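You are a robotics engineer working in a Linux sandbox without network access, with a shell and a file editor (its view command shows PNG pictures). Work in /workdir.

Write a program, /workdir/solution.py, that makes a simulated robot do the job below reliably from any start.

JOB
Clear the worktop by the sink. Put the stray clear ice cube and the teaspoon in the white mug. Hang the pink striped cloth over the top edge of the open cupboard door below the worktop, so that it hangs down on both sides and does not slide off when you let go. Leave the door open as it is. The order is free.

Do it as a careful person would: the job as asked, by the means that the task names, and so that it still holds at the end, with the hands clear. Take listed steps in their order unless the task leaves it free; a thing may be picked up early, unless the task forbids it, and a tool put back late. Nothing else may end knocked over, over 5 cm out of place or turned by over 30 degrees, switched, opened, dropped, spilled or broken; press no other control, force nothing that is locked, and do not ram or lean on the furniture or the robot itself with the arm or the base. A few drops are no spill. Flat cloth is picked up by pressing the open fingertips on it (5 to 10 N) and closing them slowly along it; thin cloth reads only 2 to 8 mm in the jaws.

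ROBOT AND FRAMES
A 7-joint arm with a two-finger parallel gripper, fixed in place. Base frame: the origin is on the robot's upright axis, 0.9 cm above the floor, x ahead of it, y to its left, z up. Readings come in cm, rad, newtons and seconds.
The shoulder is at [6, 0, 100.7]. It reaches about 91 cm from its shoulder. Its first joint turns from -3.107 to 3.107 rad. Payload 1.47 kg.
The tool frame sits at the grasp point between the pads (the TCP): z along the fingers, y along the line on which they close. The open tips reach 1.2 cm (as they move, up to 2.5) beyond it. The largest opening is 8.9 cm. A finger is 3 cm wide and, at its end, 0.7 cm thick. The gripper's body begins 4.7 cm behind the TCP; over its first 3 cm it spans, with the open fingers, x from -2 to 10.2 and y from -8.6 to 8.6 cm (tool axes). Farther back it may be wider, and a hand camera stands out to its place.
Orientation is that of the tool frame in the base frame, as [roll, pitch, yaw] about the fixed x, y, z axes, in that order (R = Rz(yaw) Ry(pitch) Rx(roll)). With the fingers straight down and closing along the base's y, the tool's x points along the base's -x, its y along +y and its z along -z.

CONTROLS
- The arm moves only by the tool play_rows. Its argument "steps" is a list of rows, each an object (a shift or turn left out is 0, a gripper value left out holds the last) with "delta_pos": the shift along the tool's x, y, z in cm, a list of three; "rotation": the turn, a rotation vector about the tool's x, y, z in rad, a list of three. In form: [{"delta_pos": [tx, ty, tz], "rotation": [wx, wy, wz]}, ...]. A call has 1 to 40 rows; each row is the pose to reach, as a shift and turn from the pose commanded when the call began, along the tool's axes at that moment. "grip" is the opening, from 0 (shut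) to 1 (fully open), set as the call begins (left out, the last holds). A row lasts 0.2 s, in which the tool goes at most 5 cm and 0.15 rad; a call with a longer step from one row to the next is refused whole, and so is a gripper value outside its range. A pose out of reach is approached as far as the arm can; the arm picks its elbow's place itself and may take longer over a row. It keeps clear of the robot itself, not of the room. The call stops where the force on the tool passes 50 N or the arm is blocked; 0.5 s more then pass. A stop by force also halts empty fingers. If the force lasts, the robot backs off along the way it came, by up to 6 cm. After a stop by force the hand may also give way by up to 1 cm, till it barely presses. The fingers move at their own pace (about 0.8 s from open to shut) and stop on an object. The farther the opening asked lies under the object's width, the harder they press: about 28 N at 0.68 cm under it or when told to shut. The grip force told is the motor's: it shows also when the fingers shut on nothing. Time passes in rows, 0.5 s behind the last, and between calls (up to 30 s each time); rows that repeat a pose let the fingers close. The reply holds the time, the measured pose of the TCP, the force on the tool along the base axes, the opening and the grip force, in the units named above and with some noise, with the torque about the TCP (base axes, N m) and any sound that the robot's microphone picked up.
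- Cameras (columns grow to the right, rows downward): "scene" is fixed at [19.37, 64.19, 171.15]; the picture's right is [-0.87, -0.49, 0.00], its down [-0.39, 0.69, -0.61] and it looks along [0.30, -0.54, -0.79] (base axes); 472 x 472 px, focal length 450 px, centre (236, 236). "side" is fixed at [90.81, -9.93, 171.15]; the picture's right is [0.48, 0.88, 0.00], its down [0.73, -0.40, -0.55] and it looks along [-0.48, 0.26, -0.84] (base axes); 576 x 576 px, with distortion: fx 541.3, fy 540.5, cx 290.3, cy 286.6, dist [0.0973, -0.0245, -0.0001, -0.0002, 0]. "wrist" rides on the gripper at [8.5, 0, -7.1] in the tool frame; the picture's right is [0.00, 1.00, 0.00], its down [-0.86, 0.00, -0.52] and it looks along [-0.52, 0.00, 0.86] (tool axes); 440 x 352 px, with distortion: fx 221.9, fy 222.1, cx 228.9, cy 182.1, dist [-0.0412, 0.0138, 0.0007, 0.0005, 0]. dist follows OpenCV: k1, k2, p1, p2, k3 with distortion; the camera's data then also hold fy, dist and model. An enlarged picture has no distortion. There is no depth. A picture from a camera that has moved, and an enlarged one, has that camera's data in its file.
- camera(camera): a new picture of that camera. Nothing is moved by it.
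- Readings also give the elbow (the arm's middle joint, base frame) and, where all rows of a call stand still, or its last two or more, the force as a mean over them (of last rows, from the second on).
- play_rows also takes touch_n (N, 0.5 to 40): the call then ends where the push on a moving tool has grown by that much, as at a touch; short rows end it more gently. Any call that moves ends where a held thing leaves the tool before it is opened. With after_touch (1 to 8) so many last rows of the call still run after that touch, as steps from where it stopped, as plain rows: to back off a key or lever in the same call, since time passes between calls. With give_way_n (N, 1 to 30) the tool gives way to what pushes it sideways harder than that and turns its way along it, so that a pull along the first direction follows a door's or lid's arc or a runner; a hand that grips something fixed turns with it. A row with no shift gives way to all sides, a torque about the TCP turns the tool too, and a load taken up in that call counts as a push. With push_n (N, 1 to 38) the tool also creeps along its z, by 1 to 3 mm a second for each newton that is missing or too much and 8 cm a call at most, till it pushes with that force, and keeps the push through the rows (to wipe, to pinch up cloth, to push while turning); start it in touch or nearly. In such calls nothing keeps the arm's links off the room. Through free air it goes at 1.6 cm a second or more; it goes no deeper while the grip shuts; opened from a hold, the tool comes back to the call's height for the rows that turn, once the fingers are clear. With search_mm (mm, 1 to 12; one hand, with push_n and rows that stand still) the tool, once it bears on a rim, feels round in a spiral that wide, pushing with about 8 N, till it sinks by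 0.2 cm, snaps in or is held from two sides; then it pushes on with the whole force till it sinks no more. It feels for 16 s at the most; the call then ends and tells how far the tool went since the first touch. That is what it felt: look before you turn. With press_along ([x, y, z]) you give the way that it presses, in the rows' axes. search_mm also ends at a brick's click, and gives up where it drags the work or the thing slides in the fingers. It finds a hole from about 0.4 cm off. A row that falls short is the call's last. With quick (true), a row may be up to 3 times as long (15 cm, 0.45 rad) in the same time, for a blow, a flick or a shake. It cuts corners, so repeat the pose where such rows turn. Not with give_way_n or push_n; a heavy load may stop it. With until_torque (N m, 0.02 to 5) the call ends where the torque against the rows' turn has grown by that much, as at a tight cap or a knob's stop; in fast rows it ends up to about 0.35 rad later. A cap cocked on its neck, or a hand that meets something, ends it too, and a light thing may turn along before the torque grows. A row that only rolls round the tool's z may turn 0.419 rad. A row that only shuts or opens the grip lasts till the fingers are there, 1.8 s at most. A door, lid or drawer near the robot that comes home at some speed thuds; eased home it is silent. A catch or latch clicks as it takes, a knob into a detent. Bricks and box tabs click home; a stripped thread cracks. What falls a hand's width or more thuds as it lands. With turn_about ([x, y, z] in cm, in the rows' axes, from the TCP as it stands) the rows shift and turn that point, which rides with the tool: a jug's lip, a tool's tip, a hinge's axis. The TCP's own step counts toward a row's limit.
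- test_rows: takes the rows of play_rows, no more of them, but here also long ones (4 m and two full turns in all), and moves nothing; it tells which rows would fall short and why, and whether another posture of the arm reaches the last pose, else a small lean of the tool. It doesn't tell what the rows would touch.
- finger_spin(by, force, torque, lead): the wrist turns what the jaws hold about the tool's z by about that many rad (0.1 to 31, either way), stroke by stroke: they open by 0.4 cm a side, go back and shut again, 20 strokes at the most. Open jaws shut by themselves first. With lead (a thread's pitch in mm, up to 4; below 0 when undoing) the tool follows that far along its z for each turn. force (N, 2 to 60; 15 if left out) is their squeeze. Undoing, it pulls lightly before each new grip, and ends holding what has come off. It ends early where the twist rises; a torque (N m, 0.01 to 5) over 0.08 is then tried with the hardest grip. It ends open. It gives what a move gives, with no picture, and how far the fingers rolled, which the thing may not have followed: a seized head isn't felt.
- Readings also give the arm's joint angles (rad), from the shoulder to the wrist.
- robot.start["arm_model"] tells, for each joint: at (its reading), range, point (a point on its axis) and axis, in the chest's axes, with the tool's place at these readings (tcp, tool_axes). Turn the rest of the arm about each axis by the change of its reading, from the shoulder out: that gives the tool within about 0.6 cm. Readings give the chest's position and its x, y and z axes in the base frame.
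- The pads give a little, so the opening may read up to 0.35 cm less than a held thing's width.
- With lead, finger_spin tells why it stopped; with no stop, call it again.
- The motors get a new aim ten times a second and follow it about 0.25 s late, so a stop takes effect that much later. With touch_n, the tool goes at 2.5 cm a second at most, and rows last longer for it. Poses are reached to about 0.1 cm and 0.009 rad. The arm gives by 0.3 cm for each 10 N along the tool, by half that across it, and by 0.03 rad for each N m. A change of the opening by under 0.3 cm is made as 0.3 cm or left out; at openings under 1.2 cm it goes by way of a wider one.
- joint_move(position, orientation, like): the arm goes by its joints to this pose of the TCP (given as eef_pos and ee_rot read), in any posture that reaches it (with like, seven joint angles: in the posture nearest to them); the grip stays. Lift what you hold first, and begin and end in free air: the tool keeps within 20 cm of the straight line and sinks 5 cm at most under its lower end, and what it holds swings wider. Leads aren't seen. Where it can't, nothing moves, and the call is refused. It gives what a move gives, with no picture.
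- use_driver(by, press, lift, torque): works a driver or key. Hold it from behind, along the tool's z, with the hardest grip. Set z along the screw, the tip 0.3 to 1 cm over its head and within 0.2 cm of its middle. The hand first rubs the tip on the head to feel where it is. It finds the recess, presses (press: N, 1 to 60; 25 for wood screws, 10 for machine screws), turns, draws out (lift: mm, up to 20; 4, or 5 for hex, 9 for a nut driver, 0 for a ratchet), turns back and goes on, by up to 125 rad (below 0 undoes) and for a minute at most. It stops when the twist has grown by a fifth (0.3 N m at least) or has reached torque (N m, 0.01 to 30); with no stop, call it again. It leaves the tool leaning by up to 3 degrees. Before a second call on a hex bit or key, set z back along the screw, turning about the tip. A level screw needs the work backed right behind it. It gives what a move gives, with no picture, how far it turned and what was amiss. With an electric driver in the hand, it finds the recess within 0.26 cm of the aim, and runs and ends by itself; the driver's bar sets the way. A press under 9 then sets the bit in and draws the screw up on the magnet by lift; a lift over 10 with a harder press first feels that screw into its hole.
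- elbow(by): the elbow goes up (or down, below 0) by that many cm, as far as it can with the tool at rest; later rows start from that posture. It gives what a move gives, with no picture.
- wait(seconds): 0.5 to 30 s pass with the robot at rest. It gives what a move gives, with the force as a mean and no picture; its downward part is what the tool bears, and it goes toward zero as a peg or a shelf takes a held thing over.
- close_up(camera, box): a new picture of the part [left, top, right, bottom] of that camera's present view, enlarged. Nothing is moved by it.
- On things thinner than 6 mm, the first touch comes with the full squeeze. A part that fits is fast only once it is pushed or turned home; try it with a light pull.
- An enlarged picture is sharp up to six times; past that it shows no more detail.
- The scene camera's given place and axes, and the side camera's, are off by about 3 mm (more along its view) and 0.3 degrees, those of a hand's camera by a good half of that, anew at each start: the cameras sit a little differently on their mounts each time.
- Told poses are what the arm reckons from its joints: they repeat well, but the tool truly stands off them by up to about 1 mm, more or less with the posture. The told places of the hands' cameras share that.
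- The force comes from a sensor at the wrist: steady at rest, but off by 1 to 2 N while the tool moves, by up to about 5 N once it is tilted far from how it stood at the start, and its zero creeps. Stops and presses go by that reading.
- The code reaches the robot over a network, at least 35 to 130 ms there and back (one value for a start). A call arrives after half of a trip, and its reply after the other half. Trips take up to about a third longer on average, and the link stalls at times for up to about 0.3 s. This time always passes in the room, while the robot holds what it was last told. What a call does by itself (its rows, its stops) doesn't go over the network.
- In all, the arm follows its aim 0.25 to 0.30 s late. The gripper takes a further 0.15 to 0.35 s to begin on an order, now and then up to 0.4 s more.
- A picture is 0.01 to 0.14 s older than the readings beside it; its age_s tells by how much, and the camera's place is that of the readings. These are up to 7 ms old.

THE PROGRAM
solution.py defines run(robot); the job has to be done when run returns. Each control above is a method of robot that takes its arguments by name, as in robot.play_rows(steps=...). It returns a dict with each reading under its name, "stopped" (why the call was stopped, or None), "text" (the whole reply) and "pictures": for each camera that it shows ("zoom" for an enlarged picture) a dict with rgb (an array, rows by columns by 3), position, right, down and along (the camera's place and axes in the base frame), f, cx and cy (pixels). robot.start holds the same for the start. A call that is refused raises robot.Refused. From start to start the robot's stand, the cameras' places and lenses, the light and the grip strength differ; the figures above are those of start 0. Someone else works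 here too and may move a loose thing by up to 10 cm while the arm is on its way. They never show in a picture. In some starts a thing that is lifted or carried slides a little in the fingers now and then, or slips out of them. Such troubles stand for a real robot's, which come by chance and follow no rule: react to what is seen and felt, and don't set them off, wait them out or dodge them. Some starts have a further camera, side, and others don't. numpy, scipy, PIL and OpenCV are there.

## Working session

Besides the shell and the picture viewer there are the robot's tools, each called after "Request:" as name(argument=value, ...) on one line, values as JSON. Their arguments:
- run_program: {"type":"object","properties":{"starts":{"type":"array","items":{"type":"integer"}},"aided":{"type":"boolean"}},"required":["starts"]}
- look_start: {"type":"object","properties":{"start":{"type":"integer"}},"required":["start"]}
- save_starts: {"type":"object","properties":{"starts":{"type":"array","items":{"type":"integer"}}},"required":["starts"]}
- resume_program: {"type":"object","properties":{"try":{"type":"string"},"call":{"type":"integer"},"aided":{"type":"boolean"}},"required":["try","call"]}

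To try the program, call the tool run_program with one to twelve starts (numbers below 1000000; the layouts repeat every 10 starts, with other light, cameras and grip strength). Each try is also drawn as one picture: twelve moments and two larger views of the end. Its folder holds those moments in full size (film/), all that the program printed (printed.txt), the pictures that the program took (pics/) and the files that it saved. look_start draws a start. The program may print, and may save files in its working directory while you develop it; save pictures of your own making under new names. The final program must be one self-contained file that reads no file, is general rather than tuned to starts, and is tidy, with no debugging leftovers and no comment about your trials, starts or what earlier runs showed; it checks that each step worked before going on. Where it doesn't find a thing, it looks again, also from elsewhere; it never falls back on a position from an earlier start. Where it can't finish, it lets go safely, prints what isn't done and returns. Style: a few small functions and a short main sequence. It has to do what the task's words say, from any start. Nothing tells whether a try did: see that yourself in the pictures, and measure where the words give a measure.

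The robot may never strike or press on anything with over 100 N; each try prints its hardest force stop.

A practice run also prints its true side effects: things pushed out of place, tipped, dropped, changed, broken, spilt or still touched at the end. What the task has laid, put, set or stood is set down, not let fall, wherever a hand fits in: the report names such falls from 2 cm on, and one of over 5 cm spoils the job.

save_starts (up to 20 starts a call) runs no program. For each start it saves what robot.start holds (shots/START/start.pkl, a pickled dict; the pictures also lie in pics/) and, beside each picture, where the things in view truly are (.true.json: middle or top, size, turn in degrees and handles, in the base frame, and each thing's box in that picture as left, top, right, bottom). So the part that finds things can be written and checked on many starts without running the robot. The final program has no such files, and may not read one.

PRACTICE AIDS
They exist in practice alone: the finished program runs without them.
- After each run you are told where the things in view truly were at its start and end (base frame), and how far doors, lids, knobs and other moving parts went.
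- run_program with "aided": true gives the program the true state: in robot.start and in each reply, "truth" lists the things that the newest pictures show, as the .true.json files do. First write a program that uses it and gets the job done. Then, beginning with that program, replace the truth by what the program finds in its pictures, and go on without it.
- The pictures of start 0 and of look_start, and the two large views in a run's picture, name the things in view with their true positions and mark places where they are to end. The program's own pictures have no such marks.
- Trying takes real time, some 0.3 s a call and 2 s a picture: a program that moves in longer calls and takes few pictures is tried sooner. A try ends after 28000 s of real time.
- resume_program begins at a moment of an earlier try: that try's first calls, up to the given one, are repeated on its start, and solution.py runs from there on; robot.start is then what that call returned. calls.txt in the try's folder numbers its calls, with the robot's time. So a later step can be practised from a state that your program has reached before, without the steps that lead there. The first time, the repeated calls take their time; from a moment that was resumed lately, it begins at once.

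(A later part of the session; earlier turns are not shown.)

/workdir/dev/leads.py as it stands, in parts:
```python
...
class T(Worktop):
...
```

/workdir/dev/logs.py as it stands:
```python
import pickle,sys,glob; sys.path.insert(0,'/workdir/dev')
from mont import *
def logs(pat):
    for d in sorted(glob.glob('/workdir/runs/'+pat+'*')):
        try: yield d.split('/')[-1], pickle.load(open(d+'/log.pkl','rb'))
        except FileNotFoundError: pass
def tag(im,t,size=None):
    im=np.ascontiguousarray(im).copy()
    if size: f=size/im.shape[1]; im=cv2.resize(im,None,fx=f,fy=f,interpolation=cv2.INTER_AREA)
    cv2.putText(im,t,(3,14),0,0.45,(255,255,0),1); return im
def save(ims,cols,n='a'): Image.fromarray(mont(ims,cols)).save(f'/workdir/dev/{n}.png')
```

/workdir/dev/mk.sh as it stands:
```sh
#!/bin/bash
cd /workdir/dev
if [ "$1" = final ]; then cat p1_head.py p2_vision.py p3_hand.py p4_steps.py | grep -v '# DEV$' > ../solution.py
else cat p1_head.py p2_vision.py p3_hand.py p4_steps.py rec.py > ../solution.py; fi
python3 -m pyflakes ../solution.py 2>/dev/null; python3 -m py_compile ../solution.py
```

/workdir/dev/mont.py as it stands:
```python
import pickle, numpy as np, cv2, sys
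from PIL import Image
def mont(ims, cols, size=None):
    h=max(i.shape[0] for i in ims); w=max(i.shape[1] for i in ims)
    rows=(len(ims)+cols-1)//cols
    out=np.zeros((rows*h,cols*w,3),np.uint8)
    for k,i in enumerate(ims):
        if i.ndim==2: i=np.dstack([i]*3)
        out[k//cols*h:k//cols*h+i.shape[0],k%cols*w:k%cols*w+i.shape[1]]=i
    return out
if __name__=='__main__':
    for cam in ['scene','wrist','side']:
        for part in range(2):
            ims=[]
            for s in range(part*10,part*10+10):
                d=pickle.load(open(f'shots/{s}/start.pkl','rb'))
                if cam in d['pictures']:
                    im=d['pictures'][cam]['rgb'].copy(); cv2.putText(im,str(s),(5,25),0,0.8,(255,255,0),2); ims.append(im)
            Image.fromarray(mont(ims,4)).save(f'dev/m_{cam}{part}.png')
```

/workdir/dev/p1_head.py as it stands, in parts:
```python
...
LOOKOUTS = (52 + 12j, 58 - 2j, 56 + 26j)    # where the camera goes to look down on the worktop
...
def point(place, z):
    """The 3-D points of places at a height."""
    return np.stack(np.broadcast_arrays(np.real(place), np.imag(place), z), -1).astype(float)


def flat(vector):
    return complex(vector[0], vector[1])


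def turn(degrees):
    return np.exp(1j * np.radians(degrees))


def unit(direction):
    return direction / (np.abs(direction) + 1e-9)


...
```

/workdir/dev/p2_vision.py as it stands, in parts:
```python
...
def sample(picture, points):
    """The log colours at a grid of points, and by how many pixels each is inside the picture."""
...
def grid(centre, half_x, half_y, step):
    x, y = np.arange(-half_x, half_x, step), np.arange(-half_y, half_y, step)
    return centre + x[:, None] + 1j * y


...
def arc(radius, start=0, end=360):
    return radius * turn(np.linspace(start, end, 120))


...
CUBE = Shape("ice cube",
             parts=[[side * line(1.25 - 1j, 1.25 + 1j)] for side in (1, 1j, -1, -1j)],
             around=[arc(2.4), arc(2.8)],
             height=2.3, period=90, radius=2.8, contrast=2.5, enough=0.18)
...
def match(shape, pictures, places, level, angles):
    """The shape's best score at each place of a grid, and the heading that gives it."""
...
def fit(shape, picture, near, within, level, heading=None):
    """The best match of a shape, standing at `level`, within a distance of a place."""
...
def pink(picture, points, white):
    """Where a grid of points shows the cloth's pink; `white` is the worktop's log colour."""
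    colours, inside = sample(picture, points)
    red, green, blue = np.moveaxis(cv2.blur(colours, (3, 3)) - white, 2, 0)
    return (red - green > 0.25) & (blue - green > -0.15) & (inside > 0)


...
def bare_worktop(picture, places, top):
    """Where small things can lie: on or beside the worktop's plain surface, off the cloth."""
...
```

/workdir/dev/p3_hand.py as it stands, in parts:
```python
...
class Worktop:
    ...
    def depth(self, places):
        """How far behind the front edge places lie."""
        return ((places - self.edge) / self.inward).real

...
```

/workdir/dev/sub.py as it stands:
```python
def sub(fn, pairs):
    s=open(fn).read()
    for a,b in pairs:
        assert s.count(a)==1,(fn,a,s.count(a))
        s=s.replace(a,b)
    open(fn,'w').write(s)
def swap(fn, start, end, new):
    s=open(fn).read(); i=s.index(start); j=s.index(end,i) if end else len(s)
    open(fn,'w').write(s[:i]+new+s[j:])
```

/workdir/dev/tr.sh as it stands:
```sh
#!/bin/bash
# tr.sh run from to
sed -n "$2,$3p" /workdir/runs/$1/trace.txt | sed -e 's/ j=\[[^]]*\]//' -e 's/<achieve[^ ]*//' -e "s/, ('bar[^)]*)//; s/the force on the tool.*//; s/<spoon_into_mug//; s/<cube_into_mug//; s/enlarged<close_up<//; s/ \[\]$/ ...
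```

```bash
cd /workdir; dev/tr.sh 013_start50 24 75 | sed 's/_faulty<//g' | grep -v "survey\|withdraw\|look_into_mug\|find<cube_into" | cut -c1-210; echo; dev/tr.sh 013_start53 60 135 | sed 's/_faulty<//g' | grep "relay\|find<take_spoon" | cut -c1-210;  dev/tr.sh 013_start58 60 300 | sed 's/_faulty<//g' | grep "take_cloth\|pic.*close.*take_spoon" | cut -c1-210 | head -20
```

```text
42.9 hover_over_mug {'grip': 0.62} p=[63.7, 25.78, 106.14] r=[-3.138, -0.213, 0.365] w=5.6 F=[0.4, 0.2, 0.1]  [('heard', 'thud')]
44.6 hover_over_mug {'grip': 0} p=[63.7, 25.78, 106.14] r=[-3.138, -0.213, 0.365] w=0.0 F=[0.5, 0.2, 0.0] 
55.8 move<look_closely<find {'grip': 1} p=[59.28, 28.94, 109.78] r=[3.14, -0.546, 0.497] w=8.88 F=[0.4, 0.3, -0.2] 
pic 12 look_closely<find [('ice', [62.7, 17.2, 91.4], 39.0, 90), ('mug', [62.7, 32.6, 94.9], 86.0, 0), ('tea', [59.4, 15.0, 90.8], -5.0, 0)]
58.6 move<look_closely<find<take_cube {'grip': 1} p=[67.84, 13.46, 109.75] r=[3.142, -0.539, 0.22] w=8.88 F=[0.3, 0.0, -0.3] 
pic 13 look_closely<find<take_cube [('ice', [62.7, 17.2, 91.4], 39.0, 90), ('mug', [62.7, 32.6, 94.9], 86.0, 0), ('tea', [59.4, 15.0, 90.8], -5.0, 0)]
70.5 move<look_closely<find<take_cube {'grip': 1} p=[61.1, 13.88, 109.86] r=[3.135, -0.539, 0.255] w=8.88 F=[0.5, 0.2, -0.2] 
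pic 21 look_closely<find<take_cube [('ice', [62.7, 17.2, 91.4], 39.0, 90), ('mug', [62.7, 32.6, 94.9], 86.0, 0), ('tea', [59.4, 15.0, 90.8], -5.0, 0)]
72.6 move<touch_down<take_cube {'grip': 0.59} p=[64.66, 15.3, 108.62] r=[-3.133, -0.209, -0.089] w=5.28 F=[0.0, 0.0, 0.0] 
79.0 move<touch_down<take_cube {'touch_n': 4} p=[64.68, 15.24, 94.2] r=[3.138, -0.21, -0.085] w=5.28 F=[0.1, 0.2, 0.0] 
82.5 move<touch_down<take_cube {'touch_n': 3} p=[64.66, 15.25, 92.68] r=[3.138, -0.208, -0.085] w=5.28 F=[-0.6, 0.3, 0.7] stopped in row 14: 
83.8 move<take_cube {} p=[64.49, 15.32, 93.77] r=[3.138, -0.21, -0.085] w=5.28 F=[-0.3, 0.5, -0.4] 
85.6 grip<hold<take_cube {'grip': 0.0} p=[64.5, 15.3, 93.76] r=[3.138, -0.21, -0.089] w=0.0 F=[-0.2, 0.3, -0.2] 
97.5 move<look_closely<find {'grip': 1} p=[59.27, 28.98, 109.92] r=[-3.14, -0.543, 0.497] w=8.88 F=[0.2, 0.1, 0.6] 
pic 23 look_closely<find [('ice', [61.6, 16.9, 91.4], 127.0, 90), ('mug', [62.7, 32.6, 94.9], 86.0, 0), ('tea', [59.0, 14.4, 90.9], -20.0, 18)]
99.3 move<look_closely<find<take_cube {'grip': 1} p=[61.45, 14.39, 109.73] r=[-3.14, -0.539, 0.249] w=8.88 F=[-0.2, -0.5, -0.1] 
pic 24 look_closely<find<take_cube [('ice', [61.6, 16.9, 91.4], 127.0, 90), ('mug', [62.7, 32.6, 94.9], 86.0, 0), ('tea', [59.0, 14.4, 90.9], -20.0, 18)]
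100.6 move<look_closely<find<take_cube {'grip': 1} p=[60.49, 12.43, 109.78] r=[-3.14, -0.545, 0.227] w=8.88 F=[0.2, -0.2, -0.5] 
pic 25 look_closely<find<take_cube [('ice', [61.6, 16.9, 91.4], 127.0, 90), ('mug', [62.7, 32.6, 94.9], 86.0, 0), ('tea', [59.0, 14.4, 90.9], -20.0, 18)]
102.6 move<touch_down<take_cube {'grip': 0.59} p=[63.35, 12.85, 108.68] r=[3.138, -0.212, 0.066] w=5.28 F=[0.2, 0.1, 0.0] 
109.3 move<touch_down<take_cube {'touch_n': 4} p=[63.42, 12.85, 95.26] r=[3.141, -0.209, 0.068] w=5.28 F=[-0.1, 0.1, 0.9] stopped in row 30: 
123.1 move<look_closely<find {'grip': 1} p=[59.33, 28.91, 110.0] r=[3.14, -0.539, 0.494] w=8.88 F=[0.1, 0.0, -0.1] 
pic 27 look_closely<find [('ice', [61.6, 16.9, 91.4], -63.0, 90), ('mug', [62.7, 32.6, 94.9], 86.0, 0), ('tea', [59.0, 14.4, 90.9], -20.0, 18)]
125.2 move<look_closely<find<take_cube {'grip': 1} p=[60.24, 12.11, 109.71] r=[-3.133, -0.543, 0.22] w=8.88 F=[-0.1, 0.1, -0.2] 
pic 28 look_closely<find<take_cube [('ice', [61.6, 16.9, 91.4], -63.0, 90), ('mug', [62.7, 32.6, 94.9], 86.0, 0), ('tea', [59.0, 14.4, 90.9], -20.0, 18)]
127.0 move<touch_down<take_cube {'grip': 0.59} p=[63.43, 12.85, 108.76] r=[3.138, -0.216, 0.107] w=5.28 F=[0.1, 0.3, -0.1] 
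133.6 move<touch_down<take_cube {'touch_n': 4} p=[63.38, 12.8, 95.23] r=[-3.14, -0.204, 0.098] w=5.28 F=[-0.6, 0.1, 1.0] stopped in row 30: 

119.5 move<look_closely<find<take_spoon {'grip': 1} p=[52.89, 19.03, 110.7] r=[3.14, -0.543, 0.381] w=8.83 F=[-0.6, 0.5, 0.4] 
pic 26 look_closely<find<take_spoon [('ice', [57.9, 35.9, 93.0], -48.0, 0), ('mug', [57.6, 37.8, 95.7], 93.0, 0), ('tea', [56.5, 20.1, 91.7], 3.0, 0)]
160.5 move<look_closely<find<take_spoon {'grip': 1} p=[53.25, 18.45, 110.6] r=[3.142, -0.541, 0.379] w=8.88 F=[-0.4, 0.4, 0.5] 
pic 30 look_closely<find<take_spoon [('ice', [57.9, 35.9, 93.0], -48.0, 0), ('mug', [57.6, 37.8, 95.7], 93.0, 0), ('tea', [65.1, 36.8, 91.7], -128.0, 18)]
pic 31 picture<look_out<survey<find<take_spoon [('ice', [57.9, 35.9, 93.0], -48.0, 0), ('mug', [57.6, 37.8, 95.7], 93.0, 0), ('tea', [65.1, 36.8, 91.7], -128.0, 18)]
pic 32 enlarged<survey<find<take_spoon [('ice', [57.9, 35.9, 93.0], -48.0, 0), ('mug', [57.6, 37.8, 95.7], 93.0, 0), ('tea', [65.1, 36.8, 91.7], -128.0, 18)]
pic 33 enlarged<survey<find<take_spoon [('ice', [57.9, 35.9, 93.0], -48.0, 0), ('mug', [57.6, 37.8, 95.7], 93.0, 0), ('tea', [65.1, 36.8, 91.7], -128.0, 18)]
pic 34 enlarged<survey<find<take_spoon [('ice', [57.9, 35.9, 93.0], -48.0, 0), ('mug', [57.6, 37.8, 95.7], 93.0, 0), ('tea', [65.1, 36.8, 91.7], -128.0, 18)]
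pic 35 enlarged<survey<find<take_spoon [('ice', [57.9, 35.9, 93.0], -48.0, 0), ('mug', [57.6, 37.8, 95.7], 93.0, 0), ('tea', [65.1, 36.8, 91.7], -128.0, 18)]
pic 36 enlarged<survey<find<take_spoon [('ice', [57.9, 35.9, 93.0], -48.0, 0), ('mug', [57.6, 37.8, 95.7], 93.0, 0), ('tea', [65.1, 36.8, 91.7], -128.0, 18)]
pic 37 enlarged<survey<find<take_spoon [('ice', [57.9, 35.9, 93.0], -48.0, 0), ('mug', [57.6, 37.8, 95.7], 93.0, 0), ('tea', [65.1, 36.8, 91.7], -128.0, 18)]
173.8 move<look_closely<find<take_spoon {'grip': 1} p=[62.14, 34.43, 110.59] r=[3.14, -0.541, 0.553] w=8.88 F=[-0.8, 0.4, 0.3] 
pic 38 look_closely<find<take_spoon [('ice', [57.9, 35.9, 93.0], -48.0, 0), ('mug', [57.6, 37.8, 95.7], 93.0, 0), ('tea', [65.1, 36.8, 91.7], -128.0, 18)]
177.0 move<touch_down<relay_spoon<take_spoon {'grip': 0.24} p=[68.23, 40.93, 109.99] r=[-3.14, -0.525, 0.892] w=2.21 F=[-0.8, 0.4, 0.2] 
183.7 move<touch_down<relay_spoon<take_spoon {'touch_n': 4} p=[68.32, 41.01, 96.17] r=[3.14, -0.524, 0.89] w=2.21 F=[-1.2, 0.3, 0.9] stopped in row 30: 
198.6 move<look_closely<find<take_spoon {'grip': 1} p=[61.78, 34.69, 110.66] r=[-3.136, -0.541, 0.553] w=8.88 F=[-0.8, 0.4, 0.2] 
pic 41 look_closely<find<take_spoon [('ice', [57.9, 35.9, 93.0], -48.0, 0), ('mug', [57.6, 37.8, 95.7], 94.0, 0), ('tea', [65.1, 36.8, 91.7], -128.0, 18)]
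202.1 move<touch_down<relay_spoon<take_spoon {'grip': 0.24} p=[68.33, 40.96, 110.07] r=[3.138, -0.529, 0.895] w=2.21 F=[-0.9, 0.4, 0.2] 
208.9 move<touch_down<relay_spoon<take_spoon {'touch_n': 4} p=[68.32, 40.9, 96.13] r=[3.138, -0.517, 0.897] w=2.16 F=[-0.9, 0.1, 1.1] stopped in row 30: 
223.7 move<look_closely<find<take_spoon {'grip': 1} p=[61.9, 34.68, 110.7] r=[-3.14, -0.541, 0.557] w=8.88 F=[-0.9, 0.5, 0.3] 
pic 44 look_closely<find<take_spoon [('ice', [57.9, 35.9, 93.0], -49.0, 0), ('mug', [57.6, 37.8, 95.7], 93.0, 0), ('tea', [65.1, 36.8, 91.7], -128.0, 18)]
227.0 move<touch_down<relay_spoon<take_spoon {'grip': 0.24} p=[68.28, 40.93, 109.98] r=[3.14, -0.527, 0.888] w=2.21 F=[-0.9, 0.3, 0.1] 
233.9 move<touch_down<relay_spoon<take_spoon {'touch_n': 4} p=[68.3, 40.88, 96.18] r=[-3.142, -0.524, 0.888] w=2.21 F=[-1.2, 0.2, 1.0] stopped in row 30: 
248.6 move<look_closely<find<take_spoon {'grip': 1} p=[61.8, 34.64, 110.68] r=[3.14, -0.545, 0.56] w=8.88 F=[-0.8, 0.3, 0.3] 
pic 47 look_closely<find<take_spoon [('ice', [57.9, 35.9, 93.0], -48.0, 0), ('mug', [57.6, 37.8, 95.7], 93.0, 0), ('tea', [65.1, 36.8, 91.7], -128.0, 18)]
252.0 move<touch_down<relay_spoon<take_spoon {'grip': 0.24} p=[68.29, 40.85, 109.91] r=[-3.142, -0.518, 0.886] w=2.16 F=[-0.8, 0.4, 0.2] 
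258.6 move<touch_down<relay_spoon<take_spoon {'touch_n': 4} p=[68.34, 40.92, 96.18] r=[3.141, -0.522, 0.886] w=2.16 F=[-1.4, 0.4, 1.1] stopped in row 29: 
pic 26 look_closely<find<take_spoon [('ice', [54.6, 35.3, 93.0], -142.0, 90), ('mug', [54.1, 36.9, 95.7], 95.0, 0), ('tea', [53.3, 19.3, 91.7], 4.0, 0)]
pic 30 look_closely<find<take_spoon [('ice', [54.6, 35.3, 93.0], -137.0, 90), ('mug', [54.1, 36.9, 95.7], 95.0, 0), ('tea', [61.5, 36.5, 91.7], -109.0, 5)]
pic 38 look_closely<find<take_spoon [('ice', [54.6, 35.3, 93.0], -137.0, 90), ('mug', [54.1, 36.9, 95.7], 95.0, 0), ('tea', [61.5, 36.5, 91.7], -109.0, 5)]
pic 41 look_closely<find<take_spoon [('ice', [54.6, 35.3, 93.0], -137.0, 90), ('mug', [54.1, 36.9, 95.7], 95.0, 0), ('tea', [61.5, 36.5, 91.7], -109.0, 5)]
pic 44 look_closely<find<take_spoon [('ice', [54.6, 35.3, 93.0], -137.0, 90), ('mug', [54.1, 36.9, 95.7], 95.0, 0), ('tea', [61.5, 36.5, 91.7], -109.0, 5)]
pic 47 look_closely<find<take_spoon [('ice', [54.6, 35.3, 93.0], -137.0, 90), ('mug', [54.1, 36.9, 95.7], 95.0, 0), ('tea', [61.5, 36.5, 91.7], -109.0, 5)]
pic 50 look_closely<find<take_spoon [('ice', [54.6, 35.3, 93.0], -137.0, 90), ('mug', [54.1, 36.9, 95.7], 95.0, 0), ('tea', [61.5, 36.5, 91.7], -109.0, 5)]
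pic 53 look_closely<find<take_spoon [('ice', [54.6, 35.3, 93.0], -137.0, 90), ('mug', [54.1, 36.9, 95.7], 95.0, 0), ('tea', [61.5, 36.5, 91.7], -109.0, 5)]
244.5 move<look_out<find_cloth<take_cloth {'grip': 1} p=[48.33, 11.85, 131.6] r=[-3.138, -0.546, -0.002] w=8.87 F=[-1.8, -0.9, -0.4] 
pic 58 picture<look_out<find_cloth<take_cloth<cloth_over_door [('ice', [54.6, 35.3, 93.0], -137.0, 90), ('mug', [54.1, 36.9, 95.7], 95.0, 0), ('tea', [61.5, 36.5, 91.7], -109.0, 5)]
248.1 move<take_cloth<cloth_over_door {'grip': 0.59} p=[59.77, -4.84, 101.24] r=[-3.14, -0.002, 1.604] w=5.27 F=[-0.3, -0.4, -0.3] 
250.8 move<take_cloth<cloth_over_door {'touch_n': 4} p=[59.8, -4.65, 96.23] r=[-3.14, 0.0, 1.604] w=5.27 F=[0.2, 0.1, 0.0] 
pic 59 picture<cloth_has_moved<take_cloth<cloth_over_door [('ice', [54.6, 35.3, 93.0], -137.0, 90), ('mug', [54.1, 36.9, 95.7], 95.0, 0), ('tea', [61.5, 36.5, 91.7], -109.0, 5)]
279.6 move<look_out<find_cloth<take_cloth {'grip': 1} p=[48.4, 11.97, 131.7] r=[3.14, -0.541, -0.003] w=8.83 F=[-1.7, -0.8, -0.3] 
pic 65 picture<look_out<find_cloth<take_cloth<cloth_over_door [('ice', [54.6, 35.3, 93.0], -137.0, 90), ('mug', [54.1, 36.9, 95.7], 95.0, 0), ('tea', [61.5, 36.5, 91.7], -109.0, 5)]
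283.4 move<take_cloth<cloth_over_door {'grip': 0.59} p=[60.1, -4.83, 101.22] r=[3.14, -0.002, 1.618] w=5.24 F=[0.3, -0.1, 0.1] 
286.1 move<take_cloth<cloth_over_door {'touch_n': 4} p=[59.88, -4.83, 96.21] r=[3.14, -0.002, 1.616] w=5.24 F=[-0.1, -0.3, -0.4] 
pic 66 picture<cloth_has_moved<take_cloth<cloth_over_door [('ice', [54.6, 35.3, 93.0], -137.0, 90), ('mug', [54.1, 36.9, 95.7], 95.0, 0), ('tea', [61.5, 36.5, 91.7], -109.0, 5)]
291.1 move<take_cloth<cloth_over_door {'touch_n': 4} p=[60.0, -4.86, 93.36] r=[3.14, -0.002, 1.616] w=5.27 F=[0.4, -0.1, 0.5] stopped in row 22: 
292.5 take_cloth<cloth_over_door {'grip': (0.59), 'push_n': 7} p=[60.01, -4.86, 93.33] r=[3.14, -0.002, 1.616] w=5.33 F=[-1.3, -0.6, 7.7] 
```

```bash
cd /workdir; cat > dev/t.py <<'E'
import sys; sys.path.insert(0,'/workdir'); sys.path.insert(0,'/workdir/dev')
from logs import *
ims=[]
for pre,key,sl in (('013_start50','look_closely<find<take_cube',slice(1,5)),('013_start53','look_closely<find<take_spoon',slice(2,4)),('013_start58','look_closely<find<take_spoon',slice(2,3)),('013_start58','cloth_has_moved',slice(0,2))):
  for name,log in logs(pre):
    for i,e in [(i,e) for i,e in enumerate(log) if key in e['who']][sl]:
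        ims.append(tag(e['pic']['rgb'],name+' %d'%i,440))
save(ims,3)
E
python3 dev/t.py
```

```text
(no output)
```

View /workdir/dev/a.png

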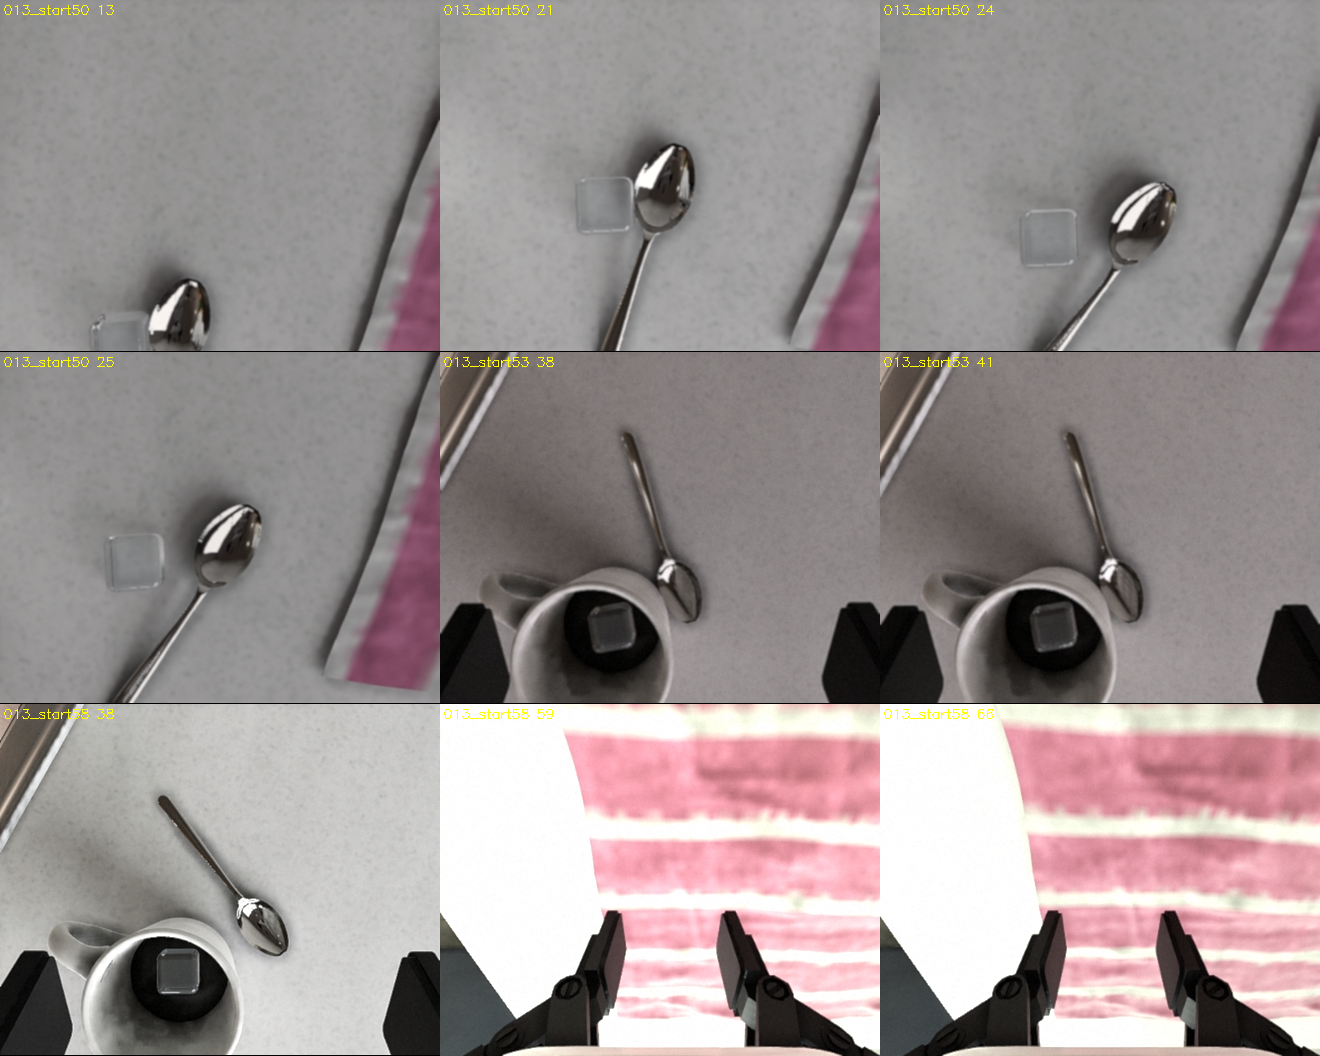

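```bash
cd /workdir; dev/mk.sh final; cat > dev/t.py <<'E'
import sys; sys.path.insert(0,'/workdir'); sys.path.insert(0,'/workdir/dev')
from leads import *
import glob,pickle
def one(d):
    log=pickle.load(open(d,'rb')); top=T(log); out=d.split('/')[-2]
    out+=' dz %+.2f'%(top.level-(log[2]['truth']['mug']['centre'][2]-4.7))
    for key in ('look_out<find_cloth','cloth_has_moved'):
        e=[e for e in log if key in e['who']][0]; t=e['truth']['bar cloth']
        c=np.array([flat(q) for q in t['own_corners']]); m=c.mean(); w=unit(c[3]-c[0])
        g=grid(0,24,24,0.25); col,ins=sample(e['pic'],point(m+w*g,top.level))
        r,gr,b=np.moveaxis(cv2.blur(col,(3,3))-top.white,2,0)
        rg=ndimage.grey_closing(r-gr,size=12)
        lit=ndimage.binary_erosion((col.mean(2)>np.percentile(col.mean(2)[ins>0],90)-1.1)&(ins>0),iterations=3)
        if 'moved' in key: lit&=np.abs(m+w*g-flat(e['p']))<18
        d_=np.maximum(np.abs(g.real),np.abs(g.imag))
        on=rg[lit&(d_<13)]; off=rg[lit&(d_>17)&(top.depth(m+w*g)>1)&(np.abs(g.imag)<18)]
        out+=' | on p1 %.2f p10 %.2f med %.2f off p99 %.2f'%(*np.percentile(on,[1,10,50]),np.percentile(off,99))
    return out
if __name__=='__main__':
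    with Pool(2) as p:
        for o in p.imap(one,sorted(glob.glob('/workdir/runs/01[0-3]*/log.pkl'))): print(o)
E
time python3 dev/t.py
```

```text
multiprocessing.pool.RemoteTraceback: 
"""
Traceback (most recent call last):
  File "/workdir/dev/t.py", line 8, in one
    e=[e for e in log if key in e['who']][0]; t=e['truth']['bar cloth']
      ~~~~~~~~~~~~~~~~~~~~~~~~~~~~~~~~~~~^^^
IndexError: list index out of range
"""

The above exception was the direct cause of the following exception:

Traceback (most recent call last):
  File "/workdir/dev/t.py", line 21, in <module>
    for o in p.imap(one,sorted(glob.glob('/workdir/runs/01[0-3]*/log.pkl'))): print(o)
             ~~~~~~^^^^^^^^^^^^^^^^^^^^^^^^^^^^^^^^^^^^^^^^^^^^^^^^^^^^^^^^^
IndexError: list index out of range

real	0m1.744s
user	0m2.685s
sys	0m0.525s
```

```bash
cd /workdir; python3 - <<'E'
import pickle
for e in pickle.load(open('runs/010_start30/log.pkl','rb'))[-7:]: print(e['who'])
E
sed -i "s/for key in ('look_out<find_cloth','cloth_has_moved'):/i=[i for i,e in enumerate(log) if 'take_cloth' in e['who']][0]\n    for key,e in (('out',log[i]),('moved',log[i+1])):/; s/e=\[e for e in log if key in e\['who'\]\]\[0\]; //" dev/t.py; time python3 dev/t.py
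```

```text
enlarged<close_up<look_closely<find<look_into_mug
picture<find_door<cloth_over_door<achieve
picture<find_door<cloth_over_door<achieve
picture<find_door<cloth_over_door<achieve
picture<look_out<find_cloth<take_cloth<cloth_over_door
picture<hanging_lengths<cloth_hangs<achieve
picture<hanging_lengths<cloth_hangs<achievemultiprocessing.pool.RemoteTraceback: 
"""
Traceback (most recent call last):
  File "/workdir/dev/t.py", line 18, in one
    out+=' | on p1 %.2f p10 %.2f med %.2f off p99 %.2f'%(*np.percentile(on,[1,10,50]),np.percentile(off,99))
                                                                                      ~~~~~~~~~~~~~^^^^^^^^
IndexError: index -1 is out of bounds for axis 0 with size 0
"""

The above exception was the direct cause of the following exception:

Traceback (most recent call last):
  File "/workdir/dev/t.py", line 22, in <module>
    for o in p.imap(one,sorted(glob.glob('/workdir/runs/01[0-3]*/log.pkl'))): print(o)
             ~~~~~~^^^^^^^^^^^^^^^^^^^^^^^^^^^^^^^^^^^^^^^^^^^^^^^^^^^^^^^^^
IndexError: index -1 is out of bounds for axis 0 with size 0

real	0m1.497s
user	0m2.413s
sys	0m0.443s
```

```bash
cd /workdir; sed -i "s/01\[0-3\]/01[1-3]/" dev/t.py; time python3 dev/t.py 2>&1 | tail -24
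```

```text
011_start40 dz +0.40 | on p1 0.41 p10 0.43 med 0.47 off p99 0.01 | on p1 0.23 p10 0.35 med 0.45 off p99 0.00
011_start41 dz +0.20 | on p1 0.38 p10 0.40 med 0.43 off p99 0.01 | on p1 0.24 p10 0.31 med 0.40 off p99 0.00
011_start42 dz +0.70 | on p1 0.44 p10 0.46 med 0.48 off p99 0.01 | on p1 0.26 p10 0.38 med 0.45 off p99 0.00
011_start43 dz +0.20 | on p1 0.44 p10 0.45 med 0.48 off p99 0.01 | on p1 0.21 p10 0.36 med 0.45 off p99 0.00
011_start45 dz +0.00 | on p1 0.42 p10 0.44 med 0.47 off p99 0.01 | on p1 0.32 p10 0.36 med 0.45 off p99 0.04
011_start47 dz +0.60 | on p1 0.45 p10 0.46 med 0.48 off p99 0.01 | on p1 0.34 p10 0.37 med 0.45 off p99 -0.00
012_start50 dz +0.40 | on p1 0.37 p10 0.38 med 0.40 off p99 0.00 | on p1 0.20 p10 0.30 med 0.38 off p99 -0.00
012_start51 dz +0.80 | on p1 0.44 p10 0.45 med 0.48 off p99 0.01 | on p1 0.31 p10 0.35 med 0.44 off p99 0.00
012_start52 dz +0.30 | on p1 0.38 p10 0.39 med 0.42 off p99 0.00 | on p1 0.27 p10 0.32 med 0.40 off p99 0.00
012_start54 dz +0.40 | on p1 0.44 p10 0.45 med 0.48 off p99 0.00 | on p1 0.30 p10 0.37 med 0.45 off p99 0.01
012_start55 dz +0.40 | on p1 0.40 p10 0.42 med 0.45 off p99 0.01 | on p1 0.27 p10 0.34 med 0.42 off p99 0.04
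012_start56 dz +0.40 | on p1 0.46 p10 0.48 med 0.52 off p99 0.01 | on p1 0.25 p10 0.40 med 0.48 off p99 0.00
012_start57 dz +0.60 | on p1 0.36 p10 0.39 med 0.42 off p99 0.00 | on p1 0.28 p10 0.31 med 0.39 off p99 0.00
013_start50 dz +0.40 | on p1 0.37 p10 0.38 med 0.40 off p99 0.00 | on p1 0.19 p10 0.30 med 0.38 off p99 -0.00
013_start51 dz +0.80 | on p1 0.42 p10 0.45 med 0.48 off p99 0.00 | on p1 0.31 p10 0.35 med 0.45 off p99 0.00
013_start52 dz +0.30 | on p1 0.38 p10 0.39 med 0.41 off p99 0.01 | on p1 0.28 p10 0.32 med 0.40 off p99 0.00
013_start53 dz +0.40 | on p1 0.43 p10 0.45 med 0.47 off p99 0.01 | on p1 0.25 p10 0.36 med 0.45 off p99 0.00
013_start54 dz +0.20 | on p1 0.44 p10 0.45 med 0.48 off p99 0.00 | on p1 0.34 p10 0.37 med 0.45 off p99 0.01
013_start55 dz +0.40 | on p1 0.41 p10 0.42 med 0.45 off p99 0.01 | on p1 0.25 p10 0.34 med 0.42 off p99 0.04
013_start56 dz +0.60 | on p1 0.46 p10 0.48 med 0.51 off p99 0.01 | on p1 0.27 p10 0.40 med 0.48 off p99 0.00
013_start58 dz +0.20 | on p1 0.31 p10 0.32 med 0.36 off p99 0.00 | on p1 0.15 p10 0.20 med 0.30 off p99 0.00
real	0m14.553s
user	0m22.407s
sys	0m5.334s
```

```bash
cd /workdir; cat > dev/t.py <<'E'
import sys; sys.path.insert(0,'/workdir'); sys.path.insert(0,'/workdir/dev')
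from leads import *
import glob,pickle
def one(d):
    log=pickle.load(open(d,'rb')); top=T(log); ims=[]
    for e in [e for e in log if 'hanging' in e['who']][-2:]:
        col=np.log(e['pic']['rgb'].astype(np.float32)+20)
        r,g,b=np.moveaxis(cv2.blur(col,(3,3))-top.white,2,0)
        m=(r+b-2*g>0.18)&(r-g>0.1); im=e['pic']['rgb'].copy()
        im[m^ndimage.binary_erosion(m)]=(0,255,0); ims.append(tag(im,d.split('/')[-2],250))
    return ims
if __name__=='__main__':
    with Pool(2) as p: R=p.map(one,sorted(glob.glob('/workdir/runs/01[0-3]*/log.pkl'))[::2])
    save(sum(R,[]),6)
E
python3 dev/t.py
```

```text
(no output)
```

View /workdir/dev/a.png

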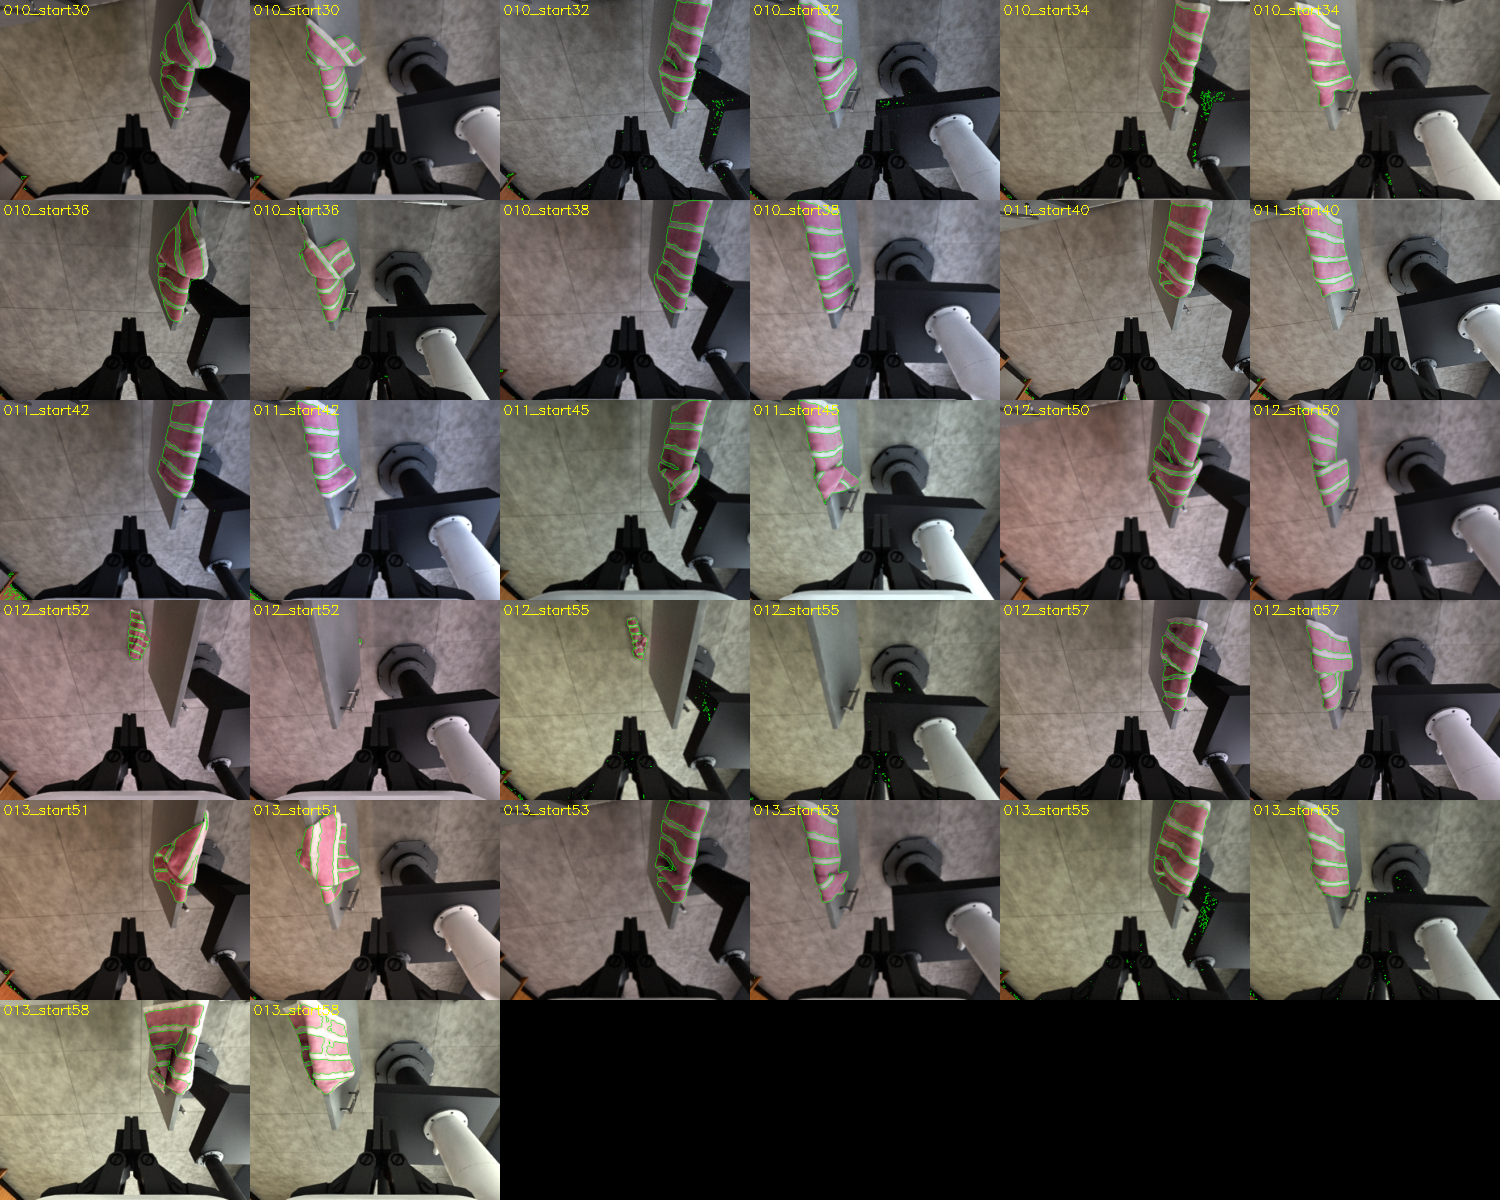

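```bash
cd /workdir/dev; python3 - <<'E'
from sub import *
sub('p2_vision.py',[('''    return (red - green > 0.25) & (blue - green > -0.15) & (inside > 0)
''','''    return (red - green > 0.1) & (red + blue - 2 * green > 0.16) & (red > -1.3) & (inside > 0)
''')])
E
./mk.sh final; cd ..; cat > dev/t.py <<'E'
import sys; sys.path.insert(0,'/workdir'); sys.path.insert(0,'/workdir/dev')
from leads import *
import glob,pickle
V=dict(now=CUBE, in1=CUBE._replace(around=CUBE.around+[arc(0.5)]), in2=CUBE._replace(around=[arc(2.6),arc(0.5)]), in3=CUBE._replace(around=[arc(2.6),arc(0.6),arc(0.3)]))
def one(d):
    log=pickle.load(open(d,'rb')); top=T(log); res={}
    places = grid(LOOKOUTS[0] + 14, 29, 45, 0.125)
    bare = bare_worktop(log[2]['pic'], places, top)
    tiles=[e['pic'] for e in log[3:9]]; t=flat(log[2]['truth']['ice cube']['centre'])
    for k,sh in V.items():
        s=match(sh,tiles,places,top.level,np.arange(0,90,6))[0]*bare; res[k]=(s[np.abs(places-t)<1].max(), s[np.abs(places-t)>3].max())
    e=[e for e in log if 'look_closely<find<take_cube' in e['who']][0]
    t=flat(e['truth']['ice cube']['centre']); pl=grid(t,6,6,0.05)
    for k,sh in V.items():
        s=match(sh,[e['pic']],pl,top.level,np.arange(0,90,3))[0]
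        res['c'+k]=(s[np.abs(pl-t)<.5].max(), s[(np.abs(pl-t)>3)&(np.abs(pl-t)<4)].max())
    return d,res
if __name__=='__main__':
    log=pickle.load(open('/workdir/runs/013_start50/log.pkl','rb'))
    for i in (21,24,25,28):
        e=log[i]; t=flat(e['truth']['ice cube']['centre']); s=e['truth']['teaspoon']; b=flat(s['centre'])+4.6*turn(s['yaw'])
        print(i,[(k,'%.2f %.2f'%(fit(sh,e['pic'],t,.6,90.1).score,fit(sh,e['pic'],b,1.5,90.1).score)) for k,sh in V.items()])
    with Pool(2) as p: R=p.map(one,sorted(glob.glob('/workdir/runs/01[013]*/log.pkl')))
    for k in R[0][1]:
        a=np.array([r[k] for n,r in R if k in r]); print(k,'true',np.sort(a[:,0])[:6].round(2),'false',np.sort(a[:,1])[-6:].round(2),'ratio',np.sort(a[:,0]/a[:,1])[:6].round(2))
E
time python3 dev/t.py
```

```text
21 [('now', '0.17 0.27'), ('in1', '0.23 0.10'), ('in2', '0.27 0.09'), ('in3', '0.30 0.06')]
24 [('now', '0.36 0.23'), ('in1', '0.43 0.11'), ('in2', '0.46 0.08'), ('in3', '0.51 0.05')]
25 [('now', '0.32 0.26'), ('in1', '0.37 0.11'), ('in2', '0.39 0.08'), ('in3', '0.41 0.06')]
28 [('now', '0.34 0.29'), ('in1', '0.39 0.11'), ('in2', '0.41 0.10'), ('in3', '0.41 0.07')]
now true [0.28 0.29 0.29 0.29 0.31 0.31] false [0.19 0.19 0.19 0.21 0.25 0.27] ratio [1.53 1.55 1.7  1.79 1.98 2.02]
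in1 true [0.25 0.26 0.26 0.27 0.28 0.29] false [0.15 0.15 0.15 0.15 0.18 0.26] ratio [1.68 1.74 2.1  2.33 2.34 2.39]
in2 true [0.24 0.24 0.24 0.26 0.28 0.28] false [0.15 0.15 0.16 0.16 0.2  0.28] ratio [1.54 1.55 1.99 2.17 2.18 2.2 ]
in3 true [0.22 0.23 0.24 0.26 0.26 0.26] false [0.16 0.16 0.17 0.18 0.23 0.29] ratio [1.43 1.5  1.67 1.86 1.87 1.89]
cnow true [0.26 0.32 0.35 0.35 0.36 0.38] false [0.08 0.08 0.09 0.09 0.09 0.09] ratio [3.8  4.   4.14 4.29 4.65 4.79]
cin1 true [0.26 0.32 0.35 0.36 0.36 0.38] false [0.09 0.09 0.09 0.09 0.09 0.1 ] ratio [3.61 3.9  4.07 4.22 4.59 4.61]
cin2 true [0.26 0.33 0.35 0.36 0.36 0.39] false [0.09 0.09 0.1  0.1  0.1  0.1 ] ratio [3.59 3.82 3.91 4.12 4.19 4.65]
cin3 true [0.26 0.34 0.35 0.36 0.36 0.39] false [0.1  0.1  0.1  0.11 0.11 0.12] ratio [3.17 3.53 3.63 3.67 4.17 4.38]
real	2m15.432s
user	4m14.809s
sys	0m5.096s
```

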